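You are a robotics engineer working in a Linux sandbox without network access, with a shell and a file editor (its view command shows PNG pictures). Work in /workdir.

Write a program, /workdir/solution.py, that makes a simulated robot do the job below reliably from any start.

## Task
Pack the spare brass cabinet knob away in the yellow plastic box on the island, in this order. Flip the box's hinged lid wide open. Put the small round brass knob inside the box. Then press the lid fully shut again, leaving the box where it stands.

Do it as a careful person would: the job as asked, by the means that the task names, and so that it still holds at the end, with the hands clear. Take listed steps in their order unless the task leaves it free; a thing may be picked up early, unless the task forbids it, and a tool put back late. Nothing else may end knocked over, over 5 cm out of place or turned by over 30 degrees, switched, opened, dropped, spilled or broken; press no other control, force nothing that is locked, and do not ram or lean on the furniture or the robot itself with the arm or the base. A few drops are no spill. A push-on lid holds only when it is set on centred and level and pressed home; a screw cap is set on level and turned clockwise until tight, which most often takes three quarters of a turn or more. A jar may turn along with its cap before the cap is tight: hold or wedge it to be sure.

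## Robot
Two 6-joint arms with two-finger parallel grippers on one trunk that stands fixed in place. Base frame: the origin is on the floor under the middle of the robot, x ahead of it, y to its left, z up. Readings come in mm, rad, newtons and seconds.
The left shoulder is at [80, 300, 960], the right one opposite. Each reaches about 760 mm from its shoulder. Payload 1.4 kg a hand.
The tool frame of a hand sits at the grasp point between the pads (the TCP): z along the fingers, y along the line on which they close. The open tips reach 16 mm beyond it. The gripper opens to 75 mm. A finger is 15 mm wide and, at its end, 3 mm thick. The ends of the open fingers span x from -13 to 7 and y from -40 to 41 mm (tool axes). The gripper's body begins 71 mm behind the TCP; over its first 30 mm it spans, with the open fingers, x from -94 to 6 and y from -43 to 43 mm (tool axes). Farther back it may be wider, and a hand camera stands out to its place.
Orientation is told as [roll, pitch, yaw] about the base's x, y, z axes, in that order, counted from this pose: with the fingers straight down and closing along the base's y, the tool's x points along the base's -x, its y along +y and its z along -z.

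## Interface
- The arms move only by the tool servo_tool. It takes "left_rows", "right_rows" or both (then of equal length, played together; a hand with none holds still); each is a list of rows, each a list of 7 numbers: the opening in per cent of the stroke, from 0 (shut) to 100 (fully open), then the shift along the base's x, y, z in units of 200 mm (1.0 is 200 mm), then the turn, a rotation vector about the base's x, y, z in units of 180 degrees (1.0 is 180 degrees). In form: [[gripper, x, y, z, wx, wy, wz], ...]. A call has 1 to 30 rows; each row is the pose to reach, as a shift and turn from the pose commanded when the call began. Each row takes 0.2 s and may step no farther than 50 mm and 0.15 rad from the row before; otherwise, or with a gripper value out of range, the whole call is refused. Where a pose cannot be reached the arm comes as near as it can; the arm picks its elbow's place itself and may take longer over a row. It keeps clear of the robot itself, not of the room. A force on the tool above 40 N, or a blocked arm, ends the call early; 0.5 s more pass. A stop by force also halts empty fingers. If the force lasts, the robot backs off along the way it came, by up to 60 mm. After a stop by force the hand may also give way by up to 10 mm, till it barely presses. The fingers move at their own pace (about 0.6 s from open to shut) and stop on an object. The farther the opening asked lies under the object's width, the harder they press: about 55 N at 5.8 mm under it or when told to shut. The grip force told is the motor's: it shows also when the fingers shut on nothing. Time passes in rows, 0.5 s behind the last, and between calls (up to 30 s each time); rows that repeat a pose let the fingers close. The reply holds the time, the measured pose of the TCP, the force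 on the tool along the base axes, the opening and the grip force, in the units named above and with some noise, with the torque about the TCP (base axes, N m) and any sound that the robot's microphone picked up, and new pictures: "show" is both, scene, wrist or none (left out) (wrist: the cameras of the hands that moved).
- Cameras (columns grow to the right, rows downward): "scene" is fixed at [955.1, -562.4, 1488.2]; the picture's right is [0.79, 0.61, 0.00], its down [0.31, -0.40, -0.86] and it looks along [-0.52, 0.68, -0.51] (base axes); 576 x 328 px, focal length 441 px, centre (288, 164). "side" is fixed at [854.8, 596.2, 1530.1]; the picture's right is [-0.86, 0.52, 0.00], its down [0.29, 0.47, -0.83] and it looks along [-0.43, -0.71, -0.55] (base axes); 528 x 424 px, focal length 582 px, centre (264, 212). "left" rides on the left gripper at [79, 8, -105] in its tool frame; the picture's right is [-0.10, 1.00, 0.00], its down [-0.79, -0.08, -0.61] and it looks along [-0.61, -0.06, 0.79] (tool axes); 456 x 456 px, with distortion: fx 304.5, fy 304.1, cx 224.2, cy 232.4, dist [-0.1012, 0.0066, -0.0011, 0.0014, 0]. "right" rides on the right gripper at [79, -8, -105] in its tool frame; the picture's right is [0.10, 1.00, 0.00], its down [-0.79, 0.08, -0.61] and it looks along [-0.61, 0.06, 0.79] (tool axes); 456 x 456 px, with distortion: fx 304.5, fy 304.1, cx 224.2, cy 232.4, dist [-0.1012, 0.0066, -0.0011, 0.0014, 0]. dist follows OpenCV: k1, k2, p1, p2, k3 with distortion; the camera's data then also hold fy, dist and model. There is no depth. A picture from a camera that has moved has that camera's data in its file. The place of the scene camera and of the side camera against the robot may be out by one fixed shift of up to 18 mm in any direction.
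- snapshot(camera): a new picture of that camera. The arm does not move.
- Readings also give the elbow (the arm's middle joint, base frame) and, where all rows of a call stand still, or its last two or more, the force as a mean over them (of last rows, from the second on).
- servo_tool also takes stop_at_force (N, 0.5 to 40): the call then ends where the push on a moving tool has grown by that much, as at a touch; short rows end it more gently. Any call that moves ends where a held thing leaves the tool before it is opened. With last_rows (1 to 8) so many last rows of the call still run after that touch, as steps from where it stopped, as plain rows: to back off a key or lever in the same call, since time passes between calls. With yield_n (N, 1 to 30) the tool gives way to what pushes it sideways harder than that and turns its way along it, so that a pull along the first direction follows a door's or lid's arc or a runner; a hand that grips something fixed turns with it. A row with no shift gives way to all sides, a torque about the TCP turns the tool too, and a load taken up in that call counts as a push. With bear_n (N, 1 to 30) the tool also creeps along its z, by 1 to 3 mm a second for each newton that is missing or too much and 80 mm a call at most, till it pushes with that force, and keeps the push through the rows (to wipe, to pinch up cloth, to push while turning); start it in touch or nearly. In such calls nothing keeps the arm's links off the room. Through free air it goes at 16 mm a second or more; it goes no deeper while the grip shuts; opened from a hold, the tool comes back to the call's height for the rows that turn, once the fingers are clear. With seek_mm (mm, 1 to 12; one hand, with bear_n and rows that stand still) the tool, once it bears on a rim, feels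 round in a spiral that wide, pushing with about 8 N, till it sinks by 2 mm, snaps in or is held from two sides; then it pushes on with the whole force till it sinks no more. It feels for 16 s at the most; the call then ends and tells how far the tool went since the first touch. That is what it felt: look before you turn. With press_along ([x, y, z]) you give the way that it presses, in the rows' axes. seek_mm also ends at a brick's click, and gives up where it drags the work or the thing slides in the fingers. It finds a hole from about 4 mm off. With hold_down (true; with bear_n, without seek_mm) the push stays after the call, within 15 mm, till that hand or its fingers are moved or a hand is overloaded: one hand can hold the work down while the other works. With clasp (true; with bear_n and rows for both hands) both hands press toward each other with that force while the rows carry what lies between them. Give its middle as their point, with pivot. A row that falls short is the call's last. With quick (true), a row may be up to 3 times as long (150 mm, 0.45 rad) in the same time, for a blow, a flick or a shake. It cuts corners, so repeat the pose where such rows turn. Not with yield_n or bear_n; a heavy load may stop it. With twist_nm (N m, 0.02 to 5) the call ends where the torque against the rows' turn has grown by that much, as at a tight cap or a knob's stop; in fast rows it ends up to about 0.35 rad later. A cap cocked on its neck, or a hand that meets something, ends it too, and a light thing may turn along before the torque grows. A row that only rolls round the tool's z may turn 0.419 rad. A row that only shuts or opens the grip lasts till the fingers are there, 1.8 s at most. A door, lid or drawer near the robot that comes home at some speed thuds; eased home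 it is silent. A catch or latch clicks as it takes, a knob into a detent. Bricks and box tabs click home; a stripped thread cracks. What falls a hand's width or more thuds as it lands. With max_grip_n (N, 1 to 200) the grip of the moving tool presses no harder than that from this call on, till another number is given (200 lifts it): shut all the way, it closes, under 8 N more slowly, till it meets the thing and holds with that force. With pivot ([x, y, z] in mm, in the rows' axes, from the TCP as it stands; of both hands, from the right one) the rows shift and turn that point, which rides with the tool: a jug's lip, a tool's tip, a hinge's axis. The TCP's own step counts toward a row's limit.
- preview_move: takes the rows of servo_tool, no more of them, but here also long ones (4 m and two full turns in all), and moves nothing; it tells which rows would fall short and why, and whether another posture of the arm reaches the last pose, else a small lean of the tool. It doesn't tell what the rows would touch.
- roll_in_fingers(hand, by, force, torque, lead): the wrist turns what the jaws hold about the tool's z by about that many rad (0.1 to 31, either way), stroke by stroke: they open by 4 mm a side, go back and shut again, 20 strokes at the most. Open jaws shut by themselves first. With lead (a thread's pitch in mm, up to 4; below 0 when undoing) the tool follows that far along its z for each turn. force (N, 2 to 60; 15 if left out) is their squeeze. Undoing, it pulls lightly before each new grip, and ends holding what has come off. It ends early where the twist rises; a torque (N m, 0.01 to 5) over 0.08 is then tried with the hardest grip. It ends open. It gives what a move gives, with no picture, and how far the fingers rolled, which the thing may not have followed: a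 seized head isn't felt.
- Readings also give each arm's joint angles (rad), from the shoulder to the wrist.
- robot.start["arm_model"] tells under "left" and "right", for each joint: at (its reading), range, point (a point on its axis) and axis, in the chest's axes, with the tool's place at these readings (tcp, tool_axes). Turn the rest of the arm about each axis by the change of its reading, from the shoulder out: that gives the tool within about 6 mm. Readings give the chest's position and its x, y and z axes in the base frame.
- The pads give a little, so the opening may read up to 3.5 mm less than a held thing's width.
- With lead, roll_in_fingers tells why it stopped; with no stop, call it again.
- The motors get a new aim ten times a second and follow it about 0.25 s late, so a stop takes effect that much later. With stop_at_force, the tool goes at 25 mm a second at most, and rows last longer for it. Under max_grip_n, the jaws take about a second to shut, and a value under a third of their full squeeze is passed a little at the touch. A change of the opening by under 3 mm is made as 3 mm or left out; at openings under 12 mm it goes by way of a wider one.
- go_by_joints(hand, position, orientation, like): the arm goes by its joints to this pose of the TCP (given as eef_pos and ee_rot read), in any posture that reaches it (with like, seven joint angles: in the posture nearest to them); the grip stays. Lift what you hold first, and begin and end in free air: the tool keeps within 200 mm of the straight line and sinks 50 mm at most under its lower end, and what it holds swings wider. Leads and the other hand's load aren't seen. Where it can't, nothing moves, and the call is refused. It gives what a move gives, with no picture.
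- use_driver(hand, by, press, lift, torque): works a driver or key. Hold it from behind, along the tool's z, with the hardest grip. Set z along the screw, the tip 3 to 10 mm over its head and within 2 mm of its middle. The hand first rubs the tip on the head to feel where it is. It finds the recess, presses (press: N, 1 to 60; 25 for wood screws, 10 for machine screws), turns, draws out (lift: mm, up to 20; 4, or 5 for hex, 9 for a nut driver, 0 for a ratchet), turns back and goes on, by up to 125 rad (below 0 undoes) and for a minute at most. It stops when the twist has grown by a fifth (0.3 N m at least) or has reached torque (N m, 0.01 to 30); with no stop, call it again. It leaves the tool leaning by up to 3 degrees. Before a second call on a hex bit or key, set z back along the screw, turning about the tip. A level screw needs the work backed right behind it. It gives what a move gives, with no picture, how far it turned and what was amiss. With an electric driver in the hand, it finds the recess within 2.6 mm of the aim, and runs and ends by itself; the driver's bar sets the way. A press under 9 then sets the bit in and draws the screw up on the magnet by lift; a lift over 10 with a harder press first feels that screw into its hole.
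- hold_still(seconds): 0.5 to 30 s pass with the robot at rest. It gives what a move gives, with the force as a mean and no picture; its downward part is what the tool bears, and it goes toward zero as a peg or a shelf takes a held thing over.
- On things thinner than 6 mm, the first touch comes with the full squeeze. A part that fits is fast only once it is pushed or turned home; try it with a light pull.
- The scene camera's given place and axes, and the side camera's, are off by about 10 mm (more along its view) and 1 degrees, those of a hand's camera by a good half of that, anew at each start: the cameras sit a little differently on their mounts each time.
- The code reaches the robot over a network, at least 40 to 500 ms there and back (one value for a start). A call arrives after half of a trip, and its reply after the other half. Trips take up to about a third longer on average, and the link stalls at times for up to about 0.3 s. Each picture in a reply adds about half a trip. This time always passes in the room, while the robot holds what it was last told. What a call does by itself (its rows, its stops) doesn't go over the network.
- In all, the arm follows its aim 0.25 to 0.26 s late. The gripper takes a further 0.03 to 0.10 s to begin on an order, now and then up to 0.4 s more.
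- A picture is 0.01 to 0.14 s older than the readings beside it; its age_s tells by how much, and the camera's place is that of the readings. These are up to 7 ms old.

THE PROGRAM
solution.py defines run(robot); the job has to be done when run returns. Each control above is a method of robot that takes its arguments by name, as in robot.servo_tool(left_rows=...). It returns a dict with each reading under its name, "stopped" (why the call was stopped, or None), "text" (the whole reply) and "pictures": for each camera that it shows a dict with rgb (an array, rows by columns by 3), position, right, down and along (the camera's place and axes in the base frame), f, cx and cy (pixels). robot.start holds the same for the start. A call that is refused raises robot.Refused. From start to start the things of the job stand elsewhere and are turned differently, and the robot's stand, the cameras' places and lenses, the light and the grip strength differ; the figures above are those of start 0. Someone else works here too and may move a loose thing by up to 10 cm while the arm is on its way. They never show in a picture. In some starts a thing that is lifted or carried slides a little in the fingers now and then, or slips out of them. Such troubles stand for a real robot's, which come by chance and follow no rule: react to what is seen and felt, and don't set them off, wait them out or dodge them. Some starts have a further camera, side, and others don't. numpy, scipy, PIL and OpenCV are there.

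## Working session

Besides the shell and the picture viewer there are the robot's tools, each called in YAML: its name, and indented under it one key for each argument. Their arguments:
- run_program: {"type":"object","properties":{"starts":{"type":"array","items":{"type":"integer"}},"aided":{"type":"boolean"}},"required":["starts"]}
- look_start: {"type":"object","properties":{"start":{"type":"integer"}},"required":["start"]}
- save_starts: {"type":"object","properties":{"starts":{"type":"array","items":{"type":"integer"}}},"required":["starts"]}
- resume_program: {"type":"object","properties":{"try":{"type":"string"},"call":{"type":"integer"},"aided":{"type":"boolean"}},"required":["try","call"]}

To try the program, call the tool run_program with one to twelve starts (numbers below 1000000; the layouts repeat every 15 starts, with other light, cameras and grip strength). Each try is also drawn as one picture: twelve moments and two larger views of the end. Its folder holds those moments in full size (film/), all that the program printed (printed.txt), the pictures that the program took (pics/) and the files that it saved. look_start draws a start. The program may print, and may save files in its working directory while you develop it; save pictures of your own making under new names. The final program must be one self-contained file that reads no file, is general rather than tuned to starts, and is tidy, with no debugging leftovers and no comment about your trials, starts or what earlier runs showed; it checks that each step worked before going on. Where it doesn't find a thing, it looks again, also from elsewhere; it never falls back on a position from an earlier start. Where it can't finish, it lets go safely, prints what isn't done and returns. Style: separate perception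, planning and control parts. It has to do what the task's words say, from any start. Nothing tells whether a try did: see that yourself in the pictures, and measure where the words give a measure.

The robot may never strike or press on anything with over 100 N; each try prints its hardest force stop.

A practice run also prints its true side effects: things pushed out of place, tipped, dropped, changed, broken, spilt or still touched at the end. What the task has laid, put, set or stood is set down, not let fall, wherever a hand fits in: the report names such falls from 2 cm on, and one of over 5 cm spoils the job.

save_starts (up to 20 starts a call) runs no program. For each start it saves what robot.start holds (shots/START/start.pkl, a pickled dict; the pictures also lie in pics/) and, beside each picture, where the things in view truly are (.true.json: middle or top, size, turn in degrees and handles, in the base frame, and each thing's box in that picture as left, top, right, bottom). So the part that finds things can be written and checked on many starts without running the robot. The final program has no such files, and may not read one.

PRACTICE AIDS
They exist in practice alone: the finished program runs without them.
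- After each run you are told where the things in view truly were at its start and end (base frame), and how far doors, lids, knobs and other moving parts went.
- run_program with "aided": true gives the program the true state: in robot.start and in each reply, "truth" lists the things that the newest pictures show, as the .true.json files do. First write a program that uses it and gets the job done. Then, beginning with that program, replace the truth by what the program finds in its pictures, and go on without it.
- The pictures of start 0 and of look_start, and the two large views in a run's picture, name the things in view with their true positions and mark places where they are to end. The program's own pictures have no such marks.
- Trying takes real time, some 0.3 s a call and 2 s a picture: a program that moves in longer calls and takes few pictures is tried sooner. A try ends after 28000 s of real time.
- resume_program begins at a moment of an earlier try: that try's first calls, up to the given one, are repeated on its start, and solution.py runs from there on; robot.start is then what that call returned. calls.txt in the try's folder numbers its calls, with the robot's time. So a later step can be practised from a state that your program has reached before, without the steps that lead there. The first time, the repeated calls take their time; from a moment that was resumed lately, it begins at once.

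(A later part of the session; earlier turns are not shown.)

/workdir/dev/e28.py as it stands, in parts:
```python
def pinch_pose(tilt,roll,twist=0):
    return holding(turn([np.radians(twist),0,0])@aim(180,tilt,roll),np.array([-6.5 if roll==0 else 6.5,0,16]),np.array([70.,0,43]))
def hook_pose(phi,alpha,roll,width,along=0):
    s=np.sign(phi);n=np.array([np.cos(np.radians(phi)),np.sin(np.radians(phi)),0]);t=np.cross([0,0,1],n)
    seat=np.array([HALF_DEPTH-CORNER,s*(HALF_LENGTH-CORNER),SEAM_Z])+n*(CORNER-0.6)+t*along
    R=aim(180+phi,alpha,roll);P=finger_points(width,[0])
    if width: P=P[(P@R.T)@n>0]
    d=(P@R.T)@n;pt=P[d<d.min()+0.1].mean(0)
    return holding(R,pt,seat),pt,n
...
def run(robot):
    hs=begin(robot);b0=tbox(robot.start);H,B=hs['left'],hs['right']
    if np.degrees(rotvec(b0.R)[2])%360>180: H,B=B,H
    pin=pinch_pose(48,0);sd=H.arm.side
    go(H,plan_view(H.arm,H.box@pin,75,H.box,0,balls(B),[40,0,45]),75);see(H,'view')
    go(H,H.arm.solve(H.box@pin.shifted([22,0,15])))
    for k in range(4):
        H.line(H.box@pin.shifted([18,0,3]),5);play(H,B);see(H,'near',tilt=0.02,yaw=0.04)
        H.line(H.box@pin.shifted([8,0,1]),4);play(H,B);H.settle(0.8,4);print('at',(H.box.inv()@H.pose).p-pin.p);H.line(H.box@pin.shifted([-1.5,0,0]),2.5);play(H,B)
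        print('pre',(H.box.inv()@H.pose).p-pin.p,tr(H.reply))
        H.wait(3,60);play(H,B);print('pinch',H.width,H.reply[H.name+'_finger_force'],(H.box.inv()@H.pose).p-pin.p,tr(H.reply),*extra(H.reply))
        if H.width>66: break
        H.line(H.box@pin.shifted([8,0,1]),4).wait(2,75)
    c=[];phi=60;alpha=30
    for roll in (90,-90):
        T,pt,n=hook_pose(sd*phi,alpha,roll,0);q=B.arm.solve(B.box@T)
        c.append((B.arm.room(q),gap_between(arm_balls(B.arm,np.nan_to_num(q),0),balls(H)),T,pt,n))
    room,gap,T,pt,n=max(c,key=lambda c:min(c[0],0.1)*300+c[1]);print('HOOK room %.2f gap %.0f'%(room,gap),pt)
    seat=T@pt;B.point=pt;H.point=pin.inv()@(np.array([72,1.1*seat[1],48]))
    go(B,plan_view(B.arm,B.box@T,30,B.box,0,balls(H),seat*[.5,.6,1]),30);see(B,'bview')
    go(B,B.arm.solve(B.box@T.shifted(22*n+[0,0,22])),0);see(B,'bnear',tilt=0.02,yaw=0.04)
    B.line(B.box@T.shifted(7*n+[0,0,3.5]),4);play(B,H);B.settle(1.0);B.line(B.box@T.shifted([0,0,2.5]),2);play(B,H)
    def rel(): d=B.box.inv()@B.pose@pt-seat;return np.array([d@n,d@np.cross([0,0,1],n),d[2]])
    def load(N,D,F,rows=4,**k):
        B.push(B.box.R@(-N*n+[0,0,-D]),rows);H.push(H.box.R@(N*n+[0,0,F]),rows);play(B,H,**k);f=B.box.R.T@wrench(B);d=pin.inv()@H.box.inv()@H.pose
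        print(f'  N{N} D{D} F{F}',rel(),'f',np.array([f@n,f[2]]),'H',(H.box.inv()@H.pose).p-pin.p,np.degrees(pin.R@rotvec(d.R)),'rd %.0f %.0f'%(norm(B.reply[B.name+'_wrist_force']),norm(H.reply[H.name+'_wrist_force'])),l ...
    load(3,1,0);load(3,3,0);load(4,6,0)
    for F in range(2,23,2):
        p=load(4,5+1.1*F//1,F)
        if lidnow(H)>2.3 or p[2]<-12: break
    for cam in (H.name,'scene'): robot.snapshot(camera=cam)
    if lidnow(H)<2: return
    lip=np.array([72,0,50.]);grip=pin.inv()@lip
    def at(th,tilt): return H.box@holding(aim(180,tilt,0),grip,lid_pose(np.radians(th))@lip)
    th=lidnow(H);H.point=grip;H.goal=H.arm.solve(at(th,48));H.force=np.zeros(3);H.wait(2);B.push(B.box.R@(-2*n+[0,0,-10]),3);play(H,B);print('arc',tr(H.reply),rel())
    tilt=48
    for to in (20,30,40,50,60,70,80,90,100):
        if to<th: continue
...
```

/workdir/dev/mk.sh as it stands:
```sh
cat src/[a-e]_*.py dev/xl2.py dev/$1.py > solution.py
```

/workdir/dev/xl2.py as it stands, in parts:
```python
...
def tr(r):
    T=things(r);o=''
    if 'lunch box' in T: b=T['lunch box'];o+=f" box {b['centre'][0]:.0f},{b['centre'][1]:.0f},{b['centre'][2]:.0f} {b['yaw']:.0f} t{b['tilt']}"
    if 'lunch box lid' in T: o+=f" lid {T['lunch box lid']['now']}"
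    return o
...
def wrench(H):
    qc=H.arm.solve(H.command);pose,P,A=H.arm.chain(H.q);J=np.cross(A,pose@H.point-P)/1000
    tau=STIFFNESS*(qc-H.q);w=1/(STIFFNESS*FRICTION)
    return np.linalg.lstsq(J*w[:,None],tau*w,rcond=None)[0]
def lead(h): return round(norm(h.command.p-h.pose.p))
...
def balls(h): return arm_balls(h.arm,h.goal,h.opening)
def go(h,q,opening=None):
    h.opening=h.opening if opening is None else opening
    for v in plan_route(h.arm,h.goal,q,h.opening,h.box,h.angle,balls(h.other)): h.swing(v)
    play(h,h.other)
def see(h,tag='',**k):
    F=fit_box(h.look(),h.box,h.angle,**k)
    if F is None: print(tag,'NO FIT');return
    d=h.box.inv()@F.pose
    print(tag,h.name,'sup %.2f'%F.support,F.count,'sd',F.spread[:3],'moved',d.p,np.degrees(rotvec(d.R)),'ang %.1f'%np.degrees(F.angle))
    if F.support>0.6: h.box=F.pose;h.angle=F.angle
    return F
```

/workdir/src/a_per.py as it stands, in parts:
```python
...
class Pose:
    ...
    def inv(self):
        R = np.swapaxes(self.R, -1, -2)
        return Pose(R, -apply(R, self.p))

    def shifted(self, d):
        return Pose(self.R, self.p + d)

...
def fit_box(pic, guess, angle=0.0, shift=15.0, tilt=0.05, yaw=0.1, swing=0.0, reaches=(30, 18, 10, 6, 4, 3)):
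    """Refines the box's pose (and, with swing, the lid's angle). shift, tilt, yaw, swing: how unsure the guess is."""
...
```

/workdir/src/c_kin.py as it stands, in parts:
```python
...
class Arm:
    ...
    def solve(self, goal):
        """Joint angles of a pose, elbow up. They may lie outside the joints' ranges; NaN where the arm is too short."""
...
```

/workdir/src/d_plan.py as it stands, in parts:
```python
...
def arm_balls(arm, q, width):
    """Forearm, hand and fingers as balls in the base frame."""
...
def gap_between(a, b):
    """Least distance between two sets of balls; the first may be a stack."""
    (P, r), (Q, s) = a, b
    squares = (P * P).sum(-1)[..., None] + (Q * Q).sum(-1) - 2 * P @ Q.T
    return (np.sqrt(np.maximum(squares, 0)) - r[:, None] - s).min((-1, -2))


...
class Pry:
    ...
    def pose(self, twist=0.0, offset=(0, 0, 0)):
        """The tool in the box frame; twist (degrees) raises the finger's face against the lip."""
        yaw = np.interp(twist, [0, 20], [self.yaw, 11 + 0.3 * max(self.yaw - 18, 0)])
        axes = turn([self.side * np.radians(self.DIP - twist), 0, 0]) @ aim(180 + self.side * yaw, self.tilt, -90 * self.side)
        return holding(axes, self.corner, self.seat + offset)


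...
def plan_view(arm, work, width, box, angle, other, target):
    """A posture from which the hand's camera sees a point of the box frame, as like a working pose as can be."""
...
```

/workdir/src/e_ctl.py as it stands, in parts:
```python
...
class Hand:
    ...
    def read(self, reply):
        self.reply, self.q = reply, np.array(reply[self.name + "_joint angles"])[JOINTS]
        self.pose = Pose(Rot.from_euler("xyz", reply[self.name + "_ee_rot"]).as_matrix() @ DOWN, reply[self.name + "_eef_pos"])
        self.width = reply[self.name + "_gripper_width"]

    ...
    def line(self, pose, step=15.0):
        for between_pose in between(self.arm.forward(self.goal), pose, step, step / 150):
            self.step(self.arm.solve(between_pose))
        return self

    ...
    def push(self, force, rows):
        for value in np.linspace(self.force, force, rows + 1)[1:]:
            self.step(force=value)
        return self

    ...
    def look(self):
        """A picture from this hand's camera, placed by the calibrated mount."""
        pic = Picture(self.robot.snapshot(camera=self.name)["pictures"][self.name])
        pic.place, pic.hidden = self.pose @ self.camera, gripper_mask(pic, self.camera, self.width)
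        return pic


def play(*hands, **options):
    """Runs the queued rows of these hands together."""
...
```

run_program:
  starts: [6,10,13]
  aided: true

```text
start 6: the program crashed; ended at 20 s after 15 calls; force stops 0; side effects: lunch box lid is still touched; picture: runs/031_start6/film.png
truly, at the start (base frame, mm): lunch box lid middle [514.0, 68.0, 957.0], turned to -0.0 degrees (shut 0.0, open 105.0); brass cabinet knob middle [486.0, -128.0, 903.0], turned 54.0 degrees; lunch box middle [515.0, 65.0, 911.0], turned -163.0 degrees; shelf edge with loose banding middle [710.0, 300.0, 899.0], turned 90.0 degrees; undrilled drawer front middle [740.0, -370.0, 899.0], turned 88.0 degrees
truly, at the end (base frame, mm): lunch box lid middle [515.0, 68.0, 957.0], turned to 0.0 degrees (shut 0.0, open 105.0); brass cabinet knob middle [486.0, -128.0, 903.0], turned 54.0 degrees; lunch box middle [516.0, 65.0, 912.0], turned -163.0 degrees; shelf edge with loose banding middle [710.0, 300.0, 899.0], turned 90.0 degrees; patched filler panel middle [740.0, -20.0, 899.0], turned 92.0 degrees; cabinet bar pull middle [880.0, 0.0, 896.0], turned 90.0 degrees; drawer bottom on its frame middle [900.0, 320.0, 901.0], turned 90.0 degrees
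truly, parts that move: lunch box lid turns from 0 (shut) to 105 (open) degrees: -0 at the start, -0 to -0 on the way, 0 at the end
view left sup 0.98 254 sd [0.3 0.1 0.1] moved [-7.1  0.6  7.6] [-0.5  2.4 -1. ] ang 0.0
near left sup 0.99 172 sd [0.2 0.1 0.3] moved [ 4.4  0.5 -0.5] [-0.2  0.4  0.4] ang 0.0
at [ 5.7 -2.8  1.4]
pre [-1.6 -0.7  0.3]  box 515,65,912 -163 t0 lid -0.0
pinch 69.3 49.1 [-1.6 -0.9  0.4]  box 516,65,912 -163 t0 lid 0.0
HOOK room -1.00 gap 424 [ 0. -3. 16.]
Traceback (most recent call last):
  File "solution.py", line 764, in run
    go(B,plan_view(B.arm,B.box@T,30,B.box,0,balls(H),seat*[.5,.6,1]),30);see(B,'bview')
    ~~^^^^^^^^^^^^^^^^^^^^^^^^^^^^^^^^^^^^^^^^^^^^^^^^^^^^^^^^^^^^^^^^^^
  File "solution.py", line 726, in go
    for v in plan_route(h.arm,h.goal,q,h.opening,h.box,h.angle,balls(h.other)): h.swing(v)
             ~~~~~~~~~~^^^^^^^^^^^^^^^^^^^^^^^^^^^^^^^^^^^^^^^^^^^^^^^^^^^^^^^
  File "solution.py", line 570, in plan_route
    routes = [[first] + [raised(q, by) for q, by in ((first, a), (last, b)) if by] + [last] for a in lifts for b in lifts]
                         ~~~~~~^^^^^^^
  File "solution.py", line 557, in raised
    pose = arm.forward(q)
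  File "solution.py", line 369, in forward
    return self.chain(q)[0]
           ~~~~~~~~~~^^^
  File "solution.py", line 360, in chain
    turns = turn((q - self.home)[..., None] * self.axes)
                  ~~^~~~~~~~~~~
TypeError: unsupported operand type(s) for -: 'NoneType' and 'float'

start 10: the program crashed; ended at 44 s after 29 calls; force stops 0; side effects: lunch box lid is still touched; picture: runs/031_start10/film.png
truly, at the start (base frame, mm): lunch box lid middle [518.0, 81.0, 957.0], turned to -0.0 degrees (shut 0.0, open 105.0); brass cabinet knob middle [486.0, -77.0, 903.0], turned -112.0 degrees; lunch box middle [520.0, 82.0, 911.0], turned -65.0 degrees; shelf edge with loose banding middle [710.0, 350.0, 899.0], turned 90.0 degrees; undrilled drawer front middle [740.0, -320.0, 899.0], turned 88.0 degrees
truly, at the end (base frame, mm): lunch box lid middle [518.0, 80.0, 957.0], turned to 0.0 degrees (shut 0.0, open 105.0); brass cabinet knob middle [486.0, -77.0, 903.0], turned -112.0 degrees; lunch box middle [521.0, 81.0, 912.0], turned -65.0 degrees; patched filler panel middle [740.0, 30.0, 899.0], turned 92.0 degrees; shelf edge with loose banding middle [710.0, 350.0, 899.0], turned 90.0 degrees; cabinet bar pull middle [880.0, 50.0, 896.0], turned 90.0 degrees
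truly, parts that move: lunch box lid turns from 0 (shut) to 105 (open) degrees: -0 at the start, -0 to 0.2 on the way, 0 at the end
view right sup 0.81 183 sd [0.5 0.2 0.3] moved [ 0.9  5.7 -8.4] [ 0.9 -1.6  0.1] ang 0.0
near right sup 0.93 142 sd [0.3 0.2 0.5] moved [-3.8  2.1  0.4] [ 0.4  0.1 -0.8] ang 0.0
at [ 9.6  1.1 -0.7]
pre [-0.7  0.  -1.4]  box 520,82,912 -65 t0 lid -0.0
pinch 69.2 52.4 [-1.  -0.2 -1.3]  box 520,82,912 -65 t0 lid 0.0
HOOK room 0.86 gap 53 [ 0. -3. 16.]
bview left sup 0.62 90 sd [1.  0.8 0.7] moved [-7.6 -2.5 -1.2] [-0.3 -0.1  1.8] ang 0.0
bnear left sup 0.69 146 sd [0.6 0.2 0.4] moved [-1.5  0.2  0.1] [-0.2  0.1  0.4] ang 0.0
  N3 D1 F0 [-5.5 -0.6  4.3] f [-2.9 -1.4] H [ 0.1 -3.8 -1.3] [-0.4 -0.6  0.9] rd 3 3 12 16 69.2  box 521,82,912 -65 t0 lid 0.0
  N3 D3 F0 [-4.7 -0.5  1.6] f [-2.5 -2.8] H [ 0.1 -3.8 -1.3] [-0.4 -0.6  0.9] rd 4 3 6 16 69.2  box 521,82,912 -65 t0 lid -0.0
  N4 D6 F0 [-3.8 -2.  -0.7] f [-2.9 -4.4] H [ 0.2 -4.7 -1.4] [-0.5 -0.6  1.2] rd 6 3 11 23 69.2  box 520,83,912 -65 t0 lid 0.0
  N4 D7.0 F2 [-3.6 -2.5 -1.1] f [-3.2 -5.8] H [ 0.  -4.9 -0.6] [-0.6 -0.6  1.1] rd 7 4 16 28 69.2  box 520,83,912 -65 t0 lid 0.0
  N4 D9.0 F4 [-3.5 -2.1 -1.5] f [-2.8 -7.3] H [-0.4 -5.2 -0.2] [-0.8 -0.5  1. ] rd 8 4 26 43 69.2  box 520,83,912 -65 t0 lid 0.1
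  N4 D11.0 F6 [-3.1 -2.3 -2. ] f [-2.7 -9. ] H [-0.7 -5.4  1.2] [-0.9 -0.5  1. ] rd 10 7 37 60 69.2  box 520,83,912 -65 t0 lid 0.2
  N4 D13.0 F8 [-2.8 -2.  -2.6] f [ -2.6 -10.7] H [-1.  -5.5  1.6] [-1.1 -0.3  0.8] rd 11 6 47 80 69.2  box 520,83,912 -65 t0 lid 0.2
Traceback (most recent call last):
  File "solution.py", line 773, in run
    p=load(4,5+1.1*F//1,F)
  File "solution.py", line 769, in load
    B.push(B.box.R@(-N*n+[0,0,-D]),rows);H.push(H.box.R@(N*n+[0,0,F]),rows);play(B,H,**k);f=B.box.R.T@wrench(B);d=pin.inv()@H.box.inv()@H.pose
                                                                            ~~~~^^^^^^^^^
  File "solution.py", line 696, in play
    raise Stopped(reply["stopped"])
<run_path>.Stopped: stopped in row 4 (right hand): the arm was blocked; the commanded pose is now the measured one

start 13: the program crashed; ended at 44 s after 30 calls; force stops 0; side effects: lunch box lid is still touched; picture: runs/031_start13/film.png
truly, at the start (base frame, mm): lunch box lid middle [589.0, 83.0, 957.0], turned to -0.0 degrees (shut 0.0, open 105.0); brass cabinet knob middle [652.0, -89.0, 903.0], turned -84.0 degrees; lunch box middle [591.0, 82.0, 911.0], turned -117.0 degrees; shelf edge with loose banding middle [810.0, 350.0, 899.0], turned 90.0 degrees; undrilled drawer front middle [840.0, -320.0, 899.0], turned 88.0 degrees
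truly, at the end (base frame, mm): lunch box lid middle [590.0, 87.0, 957.0], turned to 0.0 degrees (shut 0.0, open 105.0); brass cabinet knob middle [652.0, -89.0, 903.0], turned -84.0 degrees; lunch box middle [592.0, 86.0, 912.0], turned -117.0 degrees; patched filler panel middle [840.0, 30.0, 899.0], turned 92.0 degrees; shelf edge with loose banding middle [810.0, 350.0, 899.0], turned 90.0 degrees
truly, parts that move: lunch box lid turns from 0 (shut) to 105 (open) degrees: -0 at the start, -0 to 0.2 on the way, 0 at the end
view left sup 0.94 269 sd [0.2 0.1 0.1] moved [-3.3 -1.8 -0.6] [-1.3  0.2 -1.1] ang 0.0
near left sup 0.96 156 sd [0.3 0.2 0.3] moved [0.3 0.9 0.3] [-0.1  0.6  0. ] ang 0.0
at [8.1 0.6 1.3]
pre [-1.  -0.  -0.2]  box 591,82,911 -117 t0 lid -0.0
pinch 69.1 45.6 [-0.9  0.  -0.1]  box 592,83,912 -118 t0 lid 0.0
HOOK room 0.52 gap 49 [ 0.  3. 16.]
bview right sup 0.91 172 sd [0.5 0.2 0.4] moved [ 3.8 -8.6 12. ] [-1.4  1.2 -0.1] ang 0.0
bnear right sup 0.70 150 sd [0.6 0.2 0.5] moved [-0.8 -0.7  0.1] [-0.2  0.1 -0.2] ang 0.0
  N3 D1 F0 [-5.6  4.2  5.4] f [-2.7 -1.5] H [-1.1  2.3 -0.3] [ 0.2 -0.4 -0.3] rd 8 2 8 21 69.1  box 592,82,912 -118 t0 lid -0.0
  N3 D3 F0 [-3.6  4.7 -1.2] f [-1.8 -2.1] H [-1.1  2.4 -0.3] [ 0.2 -0.4 -0.3] rd 2 4 8 21 69.1  box 591,82,912 -118 t0 lid -0.0
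  N4 D6 F0 [-3.5  4.6 -1.8] f [-2.8 -5. ] H [-1.1  2.9 -0.5] [ 0.3 -0.5 -0.4] rd 6 4 25 28 69.1  box 591,82,912 -118 t0 lid 0.0
  N4 D7.0 F2 [-3.1  4.5 -2.7] f [-3. -6.] H [-1.5  3.5  0.5] [ 0.4 -0.4 -0.4] rd 7 6 31 25 69.1  box 591,82,912 -118 t0 lid 0.0
  N4 D9.0 F4 [-3.2  4.9 -3.3] f [-2.7 -7.8] H [-1.7  3.4  0.8] [ 0.4 -0.3 -0.3] rd 8 4 46 33 69.1  box 591,82,912 -118 t0 lid 0.0
  N4 D11.0 F6 [-2.6  4.5 -3.7] f [-2.4 -9.5] H [-1.9  3.2  1.4] [ 0.4 -0.2 -0.4] rd 11 6 60 45 69.1  box 591,82,912 -118 t0 lid 0.1
  N4 D13.0 F8 [-2.2  4.3 -5. ] f [ -2.6 -11.6] H [-2.6  3.2  2.3] [ 0.5 -0.1 -0.2] rd 12 5 74 59 69.1  box 591,82,912 -118 t0 lid 0.1
  N4 D16.0 F10 [-1.   4.5 -6.3] f [ -2.8 -14.6] H [-3.   3.4  3. ] [ 0.6 -0.  -0.2] rd 15 7 95 73 69.1  box 591,82,912 -118 t0 lid 0.1
  N4 D18.0 F12 [-0.3  3.7 -7.1] f [ -2.7 -16.2] H [-3.3  3.6  3.6] [ 0.7  0.2 -0.1] rd 16 10 108 89 69.1  box 591,82,912 -118 t0 lid 0.2
Traceback (most recent call last):
  File "solution.py", line 773, in run
    p=load(4,5+1.1*F//1,F)
  File "solution.py", line 769, in load
    B.push(B.box.R@(-N*n+[0,0,-D]),rows);H.push(H.box.R@(N*n+[0,0,F]),rows);play(B,H,**k);f=B.box.R.T@wrench(B);d=pin.inv()@H.box.inv()@H.pose
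                                                                            ~~~~^^^^^^^^^
  File "solution.py", line 696, in play
    raise Stopped(reply["stopped"])
<run_path>.Stopped: stopped in row 4 (left hand): the arm was blocked; the commanded pose is now the measured one
```

```bash
cd /workdir; grep -l "bear_n" runs/*/solution.py; f=$(grep -l "bear_n=25" runs/*/solution.py | head -1); cut -c1-230 $(dirname $f)/printed.txt | head -50; tail -3 runs/031_start10/calls.txt | cut -c1-300
```

```text
runs/020_start6/solution.py
mount [ 4.6 -7.1  5.2] 6.8525060113703375
45 0 2 6 lead 51 0.16 [ 1.8  0.1 -8.2] [1.0, 0.7, 10.5] [540.6 320.9 891.7] None
45 0 2 12 lead 93 0.30 [  1.6  -0.  -13.6] [-1.1, 0.5, 14.9] [538.7 321.5 889.5] None
45 0 2 18 lead 148 0.49 [-0.   0.   0.1] [1.3, 0.2, 1.2] [548.5 320.3 898.4] stopped in row 3 (left hand): the arm was blocked (hand on something outside); the commanded pose is now the measured one
45 2 2 6 lead 44 0.10 [  7.5   0.1 -12.7] [-8.5, -0.8, 13.0] [526.8 320.2 890.8] None
45 2 2 12 lead 85 0.24 [  7.1   0.1 -18.2] [-7.3, 0.1, 20.6] [525.8 319.9 888.5] None
45 2 2 18 lead 118 0.37 [  5.3  -0.1 -22.4] [-7.6, -0.5, 24.9] [520.8 320.2 879.8] None
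45 2 2 24 lead 174 0.57 [0. 0. 0.] [-2.6, -0.1, 3.8] [531.3 320.9 892.8] stopped in row 5 (left hand): the arm was blocked (hand on something outside); the commanded pose is now the measured one
45 0 6 6 lead 44 0.10 [  7.  -0. -12.] [-7.7, -0.1, 14.5] [528.5 320.7 890.1] None
45 0 6 12 lead 86 0.25 [  6.7  -0.  -17.8] [-5.7, 0.4, 21.5] [527.5 320.3 888.5] None
45 0 6 18 lead 119 0.37 [  4.7  -0.1 -21.6] [-7.3, -0.7, 27.3] [522.7 320.3 879.7] None
45 0 6 24 lead 175 0.57 [ 0.2  0.  -0.1] [1.0, 1.6, 3.3] [532.9 321.  892.4] stopped in row 2 (left hand): the arm was blocked (hand on something outside); the commanded pose is now the measured one
20 0 3 6 lead 24 0.03 [ 2.6 -0.4 -8.3] [-4.5, -0.4, 10.4] [526.9 321.5 888.7] None
20 0 3 12 lead 47 0.11 [  2.2  -0.3 -14.1] [-3.5, -0.6, 16.7] [526.4 321.7 887.7] None
20 0 3 18 lead 70 0.18 [  1.6  -0.3 -19.5] [-2.6, -0.3, 23.5] [525.6 322.1 885.8] None
20 0 3 24 lead 87 0.24 [  0.9  -0.2 -23.8] [-0.1, 0.5, 28.9] [523.4 321.8 879.2] None
20 0 3 30 lead 123 0.36 [0.  0.  0.1] [2.5, -0.5, 5.0] [529.2 321.3 890.5] stopped in row 2 (left hand): the arm was blocked (hand on something outside); the commanded pose is now the measured one
56.6 [-12.9, -1.5, 21.2] [561.  321.3 890.3] None ['stops so far: 4']
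58.2 [-13.6, -0.5, 23.6] [567.6 321.  889.9] None ['stops so far: 4']
61.7 [-14.4, -0.3, 25.7] [576.4 321.5 884.3] None ['stops so far: 4']
63.3 [-14.1, -1.1, 25.5] [576.4 321.5 884.3] None ['stops so far: 4']
66.9 [-14.8, -1.6, 25.8] [576.4 321.4 884.2] None ['stops so far: 4']
68.4 [-15.0, -0.7, 25.9] [576.4 321.4 884.2] None ['stops so far: 4']
t: 68.4
left_eef_pos: [566.9, 321.5, 898.6]
left_ee_rot: [-0.004, -0.971, 0.0]
left_wrist_force: [-15.0, -0.7, 25.9]
left_mean force: [-14.78, -0.75, 26.25]
left_still pressing with: 25
left_wrist_torque: [0.0, 1.5, -0.03]
left_gripper_width: 0.0
left_finger_force: 39.7
left_joint angles: [-0.056, 0.389, 0.0, 1.979, -0.195, 1.52, -0.031]
left_elbow: [179.9, 307.1, 1204.1]
right_eef_pos: [306.7, -299.9, 884.6]
right_ee_rot: [-0.005, -0.005, 0.007]
right_wrist_force: [-0.1, 0.5, -0.2]
right_mean force: [0.06, 0.13, -0.09]
right_wrist_torque: [-0.02, 0.01, 0.02]
right_gripper_width: 75.0
right_finger_force: 0.0
right_joint angles: [0.005, 0.138, 0.0, 2.065, 0.934, 1.576, -0.003]
right_elbow: [116.1, -300.0, 1221.0]
chest position: [-0.6, -0.1, 959.9]
chest axes: [[1.0, 0.0, 0.0009], [0.0, 1.0, 0.0003], [-0.0009, -0.0003, 1.0]]
stops so far: 4
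[0.1, 0.1, -1.8] [528.8 318.2 924.2] None ['stops so far: 4']
27 40.6 s servo_tool
28 42.0 s servo_tool
29 44.1 s servo_tool
```

```bash
cd /workdir; python3 - <<'E'
s=open('dev/e28.py').read()
s=s.replace("pin=pinch_pose(48,0);","pin=pinch_pose(40,0).shifted([1.5,0,0]);")
s=s.replace("c=[];phi=60;alpha=30","c=[];phi=40;alpha=33")
s=s.replace("for roll in (90,-90):\n        T,pt,n=hook_pose(sd*phi,alpha,roll,0)","for roll in (90,-90):\n        T,pt,n=hook_pose(sd*phi,alpha,roll,0)")
s=s.replace("lead(B),lead(H),H.width,","lead(B),lead(H),100*(H.arm.solve(H.command)-H.q),H.width,")
s=s.replace("""    for F in range(2,23,2):
        p=load(4,5+1.1*F//1,F)
""","""    for F in [3,6,8]+list(range(10,30,1)):
        try: p=load(max(4,0.7*F//0.1/10),4+1.1*F//1,F,3)
        except Stopped as e: print(F,e);return
""")
open('dev/e29.py','w').write(s)
E
sh dev/mk.sh e29
```

```text
(no output)
```

run_program:
  starts: [1,10,13]
  aided: true

```text
start 1: the program ran to its end; ended at 42 s after 28 calls; force stops 0; side effects: lunch box lid is still touched; picture: runs/032_start1/film.png
truly, at the start (base frame, mm): lunch box lid middle [487.0, 127.0, 957.0], turned to -0.0 degrees (shut 0.0, open 105.0); brass cabinet knob middle [563.0, -275.0, 903.0], turned 121.0 degrees; lunch box middle [489.0, 128.0, 911.0], turned -68.0 degrees; shelf edge with loose banding middle [710.0, 350.0, 899.0], turned 90.0 degrees; undrilled drawer front middle [740.0, -320.0, 899.0], turned 88.0 degrees
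truly, at the end (base frame, mm): lunch box lid middle [486.0, 127.0, 957.0], turned to 0.0 degrees (shut 0.0, open 105.0); brass cabinet knob middle [563.0, -275.0, 903.0], turned 121.0 degrees; lunch box middle [488.0, 128.0, 912.0], turned -68.0 degrees; patched filler panel middle [740.0, 30.0, 899.0], turned 92.0 degrees; shelf edge with loose banding middle [710.0, 350.0, 899.0], turned 90.0 degrees
truly, parts that move: lunch box lid turns from 0 (shut) to 105 (open) degrees: -0 at the start, -0 to 0.2 on the way, 0 at the end
view right sup 0.79 195 sd [0.3 0.2 0.2] moved [ 0.1  5.2 -1.2] [ 0.5 -0.6  0.5] ang 0.0
near right sup 0.84 143 sd [0.4 0.3 0.1] moved [-2.2  0.9 -0.5] [ 0.2  0.1 -0.4] ang 0.0
at [8.2 0.3 1.6]
pre [-1.3  0.2  0.8]  box 489,128,911 -68 t0 lid -0.0
pinch 69.4 51.5 [-1.4 -0.2  0.6]  box 489,128,912 -68 t0 lid -0.0
HOOK room 0.64 gap 52 [ 0. -3. 16.]
bview left sup 0.86 150 sd [0.9 0.3 0.7] moved [  3.    0.9 -11. ] [-1.7 -1.1 -1.1] ang 0.0
bnear left sup 0.92 173 sd [0.5 0.2 0.5] moved [-0.1  0.3  1.2] [-0.2 -0.2  0.1] ang 0.0
  N3 D1 F0 [-8.6 -1.3  6.1] f [-2.1 -0.8] H [ 0.8 -3.7  0.7] [-0.6 -0.7  0.9] rd 7 6 9 17 [ 1.4  1.1  0.   2.  -4.8 -1.4] 69.4  box 489,128,912 -68 t0 lid 0.0
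  N3 D3 F0 [-7.7 -3.5  3.8] f [-1.8 -2.1] H [ 0.8 -3.7  0.7] [-0.6 -0.7  1. ] rd 2 5 3 17 [ 1.4  1.1  0.   2.  -4.8 -1.4] 69.4  box 489,128,912 -68 t0 lid -0.0
  N4 D6 F0 [-5.8 -3.7 -0.9] f [-1.8 -3.2] H [ 1.6 -4.9  0.9] [-0.6 -0.8  1.3] rd 4 5 10 23 [ 2.   0.9  0.5  2.3 -6.4 -1.2] 69.4  box 488,129,912 -68 t0 lid 0.0
  N4 D7.0 F3 [-5.6 -3.8 -1.1] f [-1.9 -4.5] H [ 1.  -5.3  2. ] [-0.9 -0.7  1.2] rd 6 7 16 27 [ 2.  -1.  -1.  -2.8 -7.4  0.4] 69.4  box 488,129,912 -68 t0 lid 0.1
  N4.1 D10.0 F6 [-5.1 -3.9 -1.8] f [-1.8 -7.1] H [ 0.4 -5.7  2.6] [-1.2 -0.7  1.1] rd 9 9 33 49 [ 2.2 -3.2 -2.4 -7.7 -8.4  2.1] 69.4  box 488,130,912 -68 t0 lid 0.0
  N5.5 D12.0 F8 [-5.1 -4.6 -2. ] f [-3.1 -9.1] H [ 0.6 -6.4  3.1] [-1.2 -0.5  1.2] rd 11 6 37 68 [  3.1  -4.6  -3.3 -10.1 -11.8   2.9] 69.4  box 488,130,912 -68 t0 lid 0.1
  N6.9 D15.0 F10 [-4.9 -5.2 -2.5] f [ -4.8 -12.4] H [ 0.4 -7.2  4.2] [-1.5 -0.5  1.3] rd 12 8 47 86 [  4.1  -5.8  -4.  -12.5 -15.3   3.5] 69.4  box 488,130,912 -67 t0 lid 0.2
11 stopped in row 3 (right hand): the arm was blocked; the commanded pose is now the measured one

start 10: the program ran to its end; ended at 68 s after 47 calls; force stops 0; side effects: lunch box tipped; lunch box was pushed out of place; lunch box lid is still touched; picture: runs/032_start10/film.png
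truly, at the start (base frame, mm): lunch box lid middle [518.0, 81.0, 957.0], turned to -0.0 degrees (shut 0.0, open 105.0); brass cabinet knob middle [486.0, -77.0, 903.0], turned -112.0 degrees; lunch box middle [520.0, 82.0, 911.0], turned -65.0 degrees; shelf edge with loose banding middle [710.0, 350.0, 899.0], turned 90.0 degrees; undrilled drawer front middle [740.0, -320.0, 899.0], turned 88.0 degrees
truly, at the end (base frame, mm): lunch box lid middle [669.0, 154.0, 1059.0], turned to 46.3 degrees (shut 0.0, open 105.0); brass cabinet knob middle [486.0, -77.0, 903.0], turned -112.0 degrees; lunch box middle [711.0, 169.0, 971.0], turned -64.0 degrees; patched filler panel middle [740.0, 30.0, 899.0], turned 92.0 degrees; shelf edge with loose banding middle [710.0, 350.0, 899.0], turned 90.0 degrees; cabinet bar pull middle [880.0, 50.0, 896.0], turned 90.0 degrees; cabinet bar pull middle [925.0, 50.0, 896.0], turned 93.0 degrees; cabinet bar pull middle [970.0, 50.0, 896.0], turned 96.0 degrees; drawer bottom on its frame middle [900.0, 370.0, 901.0], turned 90.0 degrees
truly, parts that move: lunch box lid turns from 0 (shut) to 105 (open) degrees: -0 at the start, -0 to 48.7 on the way, 46.3 at the end
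8 sd [0.3 0.2 0.2] moved [ 0.9  6.3 -5.9] [ 1.  -1.3  0.1] ang 0.0
near right sup 0.93 154 sd [0.3 0.2 0.1] moved [-3.2  1.6 -0.9] [ 0.2  0.1 -0.4] ang 0.0
at [ 7.5 -0.1  1.9]
pre [-1.1 -0.3 -0.1]  box 520,82,911 -65 t0 lid -0.0
pinch 69.4 53.5 [-1.1 -0.4  0. ]  box 520,82,912 -65 t0 lid 0.0
HOOK room 0.45 gap 49 [ 0. -3. 16.]
bview left sup 0.86 148 sd [1.1 0.3 0.8] moved [-9.3 -2.3  3.9] [0.3 0.1 2.2] ang 0.0
bnear left sup 0.87 164 sd [0.6 0.3 0.5] moved [ 0.5  0.5 -0.8] [-0.  -0.2  0.2] ang 0.0
  N3 D1 F0 [-7.5 -1.7  6.1] f [-2.2 -0.9] H [ 0.7 -4.4 -0. ] [-0.4 -0.5  1.1] rd 3 2 11 17 [ 1.   0.9 -0.1  3.1 -5.1 -1.1] 69.4  box 520,82,912 -65 t0 lid -0.0
  N3 D3 F0 [-5.5 -2.9 -0.2] f [-0.9 -0.6] H [ 0.7 -4.4 -0. ] [-0.4 -0.6  1. ] rd 3 2 3 17 [ 1.   0.9 -0.1  3.1 -4.9 -1.1] 69.4  box 520,82,912 -65 t0 lid -0.0
  N4 D6 F0 [-4.9 -3.7 -1.5] f [-1.8 -3.4] H [ 1.  -4.8 -0.2] [-0.4 -0.7  1.6] rd 5 3 13 23 [ 1.7  1.1  0.1  4.2 -6.3 -0.8] 69.4  box 519,83,912 -64 t0 lid -0.0
  N4 D7.0 F3 [-4.7 -3.5 -1.9] f [-1.6 -4.1] H [ 0.5 -5.5  0.5] [-0.6 -0.6  1.5] rd 5 4 19 25 [ 1.7 -1.  -1.3 -0.7 -7.8  0.9] 69.4  box 519,83,912 -64 t0 lid 0.0
  N4.1 D10.0 F6 [-4.1 -3.6 -2.7] f [-1.8 -7.1] H [ 0.1 -5.9  1.1] [-0.8 -0.5  1.5] rd 6 6 39 45 [ 1.8 -3.  -2.8 -5.3 -9.4  2.9] 69.4  box 519,84,912 -64 t0 lid 0.1
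  N5.5 D12.0 F8 [-4.1 -4.1 -3. ] f [-3.2 -9.2] H [ 0.3 -6.3  1.9] [-0.9 -0.3  1.6] rd 9 7 44 62 [  2.7  -4.2  -3.6  -6.9 -12.9   3.5] 69.4  box 519,84,912 -64 t0 lid 0.1
  N6.9 D15.0 F10 [-3.9 -5.  -3.8] f [ -4.2 -11.9] H [-2.6 -7.9 20. ] [-1.8  1.8  1.7] rd 12 8 55 66 [  3.7  -2.7  -3.3  -8.6 -16.3   4.5] 69.4  box 519,85,912 -64 t0 lid 7.6
arc  box 519,85,912 -64 t0 lid 3.4 [-2.9 -3.7 -3.6]
20 36.0 69.4 53.4  box 519,84,913 -65 t1 lid 15.8 [-2.8 -4.1 -3.7]
30 33.0 69.2 52.5  box 526,88,917 -65 t4 lid 26.8 [ 27.2  -9.1 -36. ]
40 39.0 69.2 52.4  box 541,91,921 -65 t8 lid 28.7 [ 27.3  -9.3 -36.2]
50 44.0 69.2 51.5  box 560,100,928 -64 t13 lid 34.2 [ 27.4  -9.3 -36.3]
60 50.0 69.2 51.9  box 593,117,939 -64 t26 lid 41.0 [ 27.6  -9.2 -36.4]
70 56.0 69.2 51.5  box 623,128,948 -64 t37 lid 48.7 [ 27.8  -9.4 -36.4]
80 61.0 69.2 52.0  box 651,142,957 -64 t38 lid 45.9 [ 27.9  -9.6 -36.5]
90 66.0 69.2 52.4  box 679,153,966 -65 t42 lid 44.8 [ 28.   -9.5 -36.6]
100 71.0 69.2 51.4  box 710,170,971 -64 t48 lid 46.3 [ 28.   -9.6 -36.7]
64.0  box 710,169,971 -64 t48 lid 46.3
65.2  box 710,169,971 -64 t48 lid 46.3
66.3  box 710,169,971 -64 t48 lid 46.3
67.5  box 710,169,971 -64 t48 lid 46.3

start 13: the program ran to its end; ended at 52 s after 37 calls; force stops 0; side effects: lunch box lid is still touched; picture: runs/032_start13/film.png
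truly, at the start (base frame, mm): lunch box lid middle [589.0, 83.0, 957.0], turned to -0.0 degrees (shut 0.0, open 105.0); brass cabinet knob middle [652.0, -89.0, 903.0], turned -84.0 degrees; lunch box middle [591.0, 82.0, 911.0], turned -117.0 degrees; shelf edge with loose banding middle [810.0, 350.0, 899.0], turned 90.0 degrees; undrilled drawer front middle [840.0, -320.0, 899.0], turned 88.0 degrees
truly, at the end (base frame, mm): lunch box lid middle [582.0, 52.0, 957.0], turned to -0.0 degrees (shut 0.0, open 105.0); brass cabinet knob middle [652.0, -89.0, 903.0], turned -84.0 degrees; lunch box middle [584.0, 51.0, 912.0], turned -113.0 degrees; patched filler panel middle [840.0, 30.0, 899.0], turned 92.0 degrees; shelf edge with loose banding middle [810.0, 350.0, 899.0], turned 90.0 degrees
truly, parts that move: lunch box lid turns from 0 (shut) to 105 (open) degrees: -0 at the start, -0 to 0.1 on the way, -0 at the end
view left sup 0.96 237 sd [0.2 0.1 0.1] moved [-2.8 -0.7 -0.5] [-1.2  0.2 -1.4] ang 0.0
near left sup 0.94 164 sd [0.3 0.2 0.1] moved [ 0.6 -0.2 -0.5] [-0.1 -0.3  0.2] ang 0.0
at [ 7.9 -0.1  0.5]
pre [-0.7  0.4  0.7]  box 593,81,912 -117 t0 lid -0.0
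pinch 59.9 0.1 [-0.7  0.5  0.5]  box 594,81,912 -117 t0 lid -0.0
near left sup 0.96 161 sd [0.3 0.2 0.1] moved [-2.7 -1.3  1.3] [0.1 0.1 0.1] ang 0.0
at [8.1 0.4 0.5]
pre [-1.1 -0.  -0.4]  box 594,81,912 -117 t0 lid -0.0
pinch 69.1 45.4 [-1.   0.2 -0.2]  box 595,82,912 -117 t0 lid 0.0
HOOK room 0.13 gap 50 [ 0.  3. 16.]
bview right sup 0.85 138 sd [0.9 0.2 0.7] moved [ -0.7 -11.8  16.2] [-2.1  1.2 -0.2] ang 0.0
bnear right sup 0.83 159 sd [0.7 0.3 0.6] moved [ 0.1  1.8 -3. ] [ 0.8 -0.2 -0.5] ang 0.0
  N3 D1 F0 [-7.4  2.8  6.2] f [-2.  -1.5] H [-0.5  3.1 -0.4] [ 0.3 -0.6 -0.5] rd 3 5 7 20 [ 1.5  0.9  0.5  4.8 -3.1 -0.8] 69.1  box 594,82,912 -118 t0 lid -0.0
  N3 D3 F0 [-5.5  4.9 -1.7] f [-1.2 -1.9] H [-0.5  3.3 -0.4] [ 0.3 -0.6 -0.5] rd 5 4 9 20 [ 1.5  0.9  0.5  4.8 -3.3 -0.8] 69.1  box 594,81,912 -118 t0 lid -0.0
  N4 D6 F0 [-5.   5.  -2.5] f [-2.4 -4.9] H [-0.3  3.6 -0.4] [ 0.4 -0.6 -0.6] rd 6 6 28 27 [ 1.9  0.9  0.7  6.6 -4.6 -1.2] 69.1  box 594,81,912 -118 t0 lid -0.0
  N4 D7.0 F3 [-4.8  4.9 -3. ] f [-2.4 -5.8] H [-0.9  3.7  0.4] [ 0.4 -0.5 -0.5] rd 7 3 36 22 [ 2.  -0.8 -0.4  3.  -7.1  0.8] 69.1  box 594,81,912 -118 t0 lid 0.0
  N4.1 D10.0 F6 [-4.2  4.9 -4.1] f [-2.5 -8.7] H [-0.8  3.8  1.2] [ 0.5 -0.4 -0.5] rd 9 6 59 34 [  2.   -2.4  -1.6  -0.4 -10.    2.6] 69.1  box 594,81,912 -118 t0 lid 0.1
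  N5.5 D12.0 F8 [ 11.1  16.5 -43.9] f [-0.3 -3.4] H [-5.4 28.8  9.3] [ 5.3  0.8 -4.2] rd 7 4 26 24 [ 0.8 -3.5 -0.4 -1.2 -4.5  1.4] 71.0  box 586,56,912 -116 t0 lid 0.0
```

```bash
cd /workdir; python3 - <<'E'
s=open('dev/e28.py').read()
head=s[:s.index("    c=[];phi=60")]
open('dev/e30.py','w').write(head+'''    first=True;q0=H.goal
    for phi,along,alpha in [(p,a,t) for t in (30,22) for p,a in ((15,0),(30,0),(45,0),(60,0),(75,0),(90,8))]+[(60,0,38),(60,0,16)]:
        c=[]
        for roll in (90,-90):
            T,pt,n=hook_pose(sd*phi,alpha,roll,0,sd*along);q=B.arm.solve(B.box@T)
            c.append((min(B.arm.room(q),B.arm.room(B.arm.solve(B.box@T.shifted(22*n+[0,0,22])))),gap_between(arm_balls(B.arm,np.nan_to_num(q),0),balls(H)),T,pt,n))
        room,gap,T,pt,n=max(c,key=lambda c:min(c[0],0.1)*300+c[1])
        if room<0.03 or gap<20: continue
        seat=T@pt;B.point=pt;H.point=pin.inv()@seat
        if first: go(B,plan_view(B.arm,B.box@T,30,B.box,0,balls(H),seat*[.5,.6,1]),30);see(B,'bview');first=False
        go(B,B.arm.solve(B.box@T.shifted(22*n+[0,0,22])),0);F=fit_box(B.look(),B.box,tilt=0.02,yaw=0.04);B.box=F.pose
        B.line(B.box@T.shifted(6*n+[0,0,6]),5).line(B.box@T.shifted(-n+[0,0,3]),2.5);play(B,H)
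        def rel(): d=B.box.inv()@B.pose@pt-seat;return np.array([d@n,d@np.cross([0,0,1],n),d[2]])
        def load(N,D,rows=3):
            B.push(B.box.R@(-N*n+[0,0,-D]),rows);H.push(H.box.R@(N*n),rows);play(B,H);f=B.box.R.T@wrench(B);return -f@n,-f[2]
        o=[]
        try:
            load(3,3);load(3.5,4.5);p0=rel();B.goal=B.q;f=load(6,10)
            for N in (4.5,3,2,1,0,-1,-2):
                if rel()[2]<-12: break
                o.append(f'{f[0]:.1f}/{f[1]:.1f}');f=load(N,10,2)
        except Stopped as e: o.append(str(e)[30:70])
        print(phi,alpha,'room %.2f gap %.0f sup %.2f'%(room,gap,F.support),p0,*o[-3:],'end',rel(),tr(H.reply),H.width)
        B.push(np.zeros(3),5);H.goal=q0;H.push(np.zeros(3),5);play(B,H);B.goal=B.q;B.line(B.pose.shifted(B.box.R@(12*n)),5).line(B.box@T.shifted(22*n+[0,0,22]));play(B,H)
''')
E
sh dev/mk.sh e30
```

```text
(no output)
```

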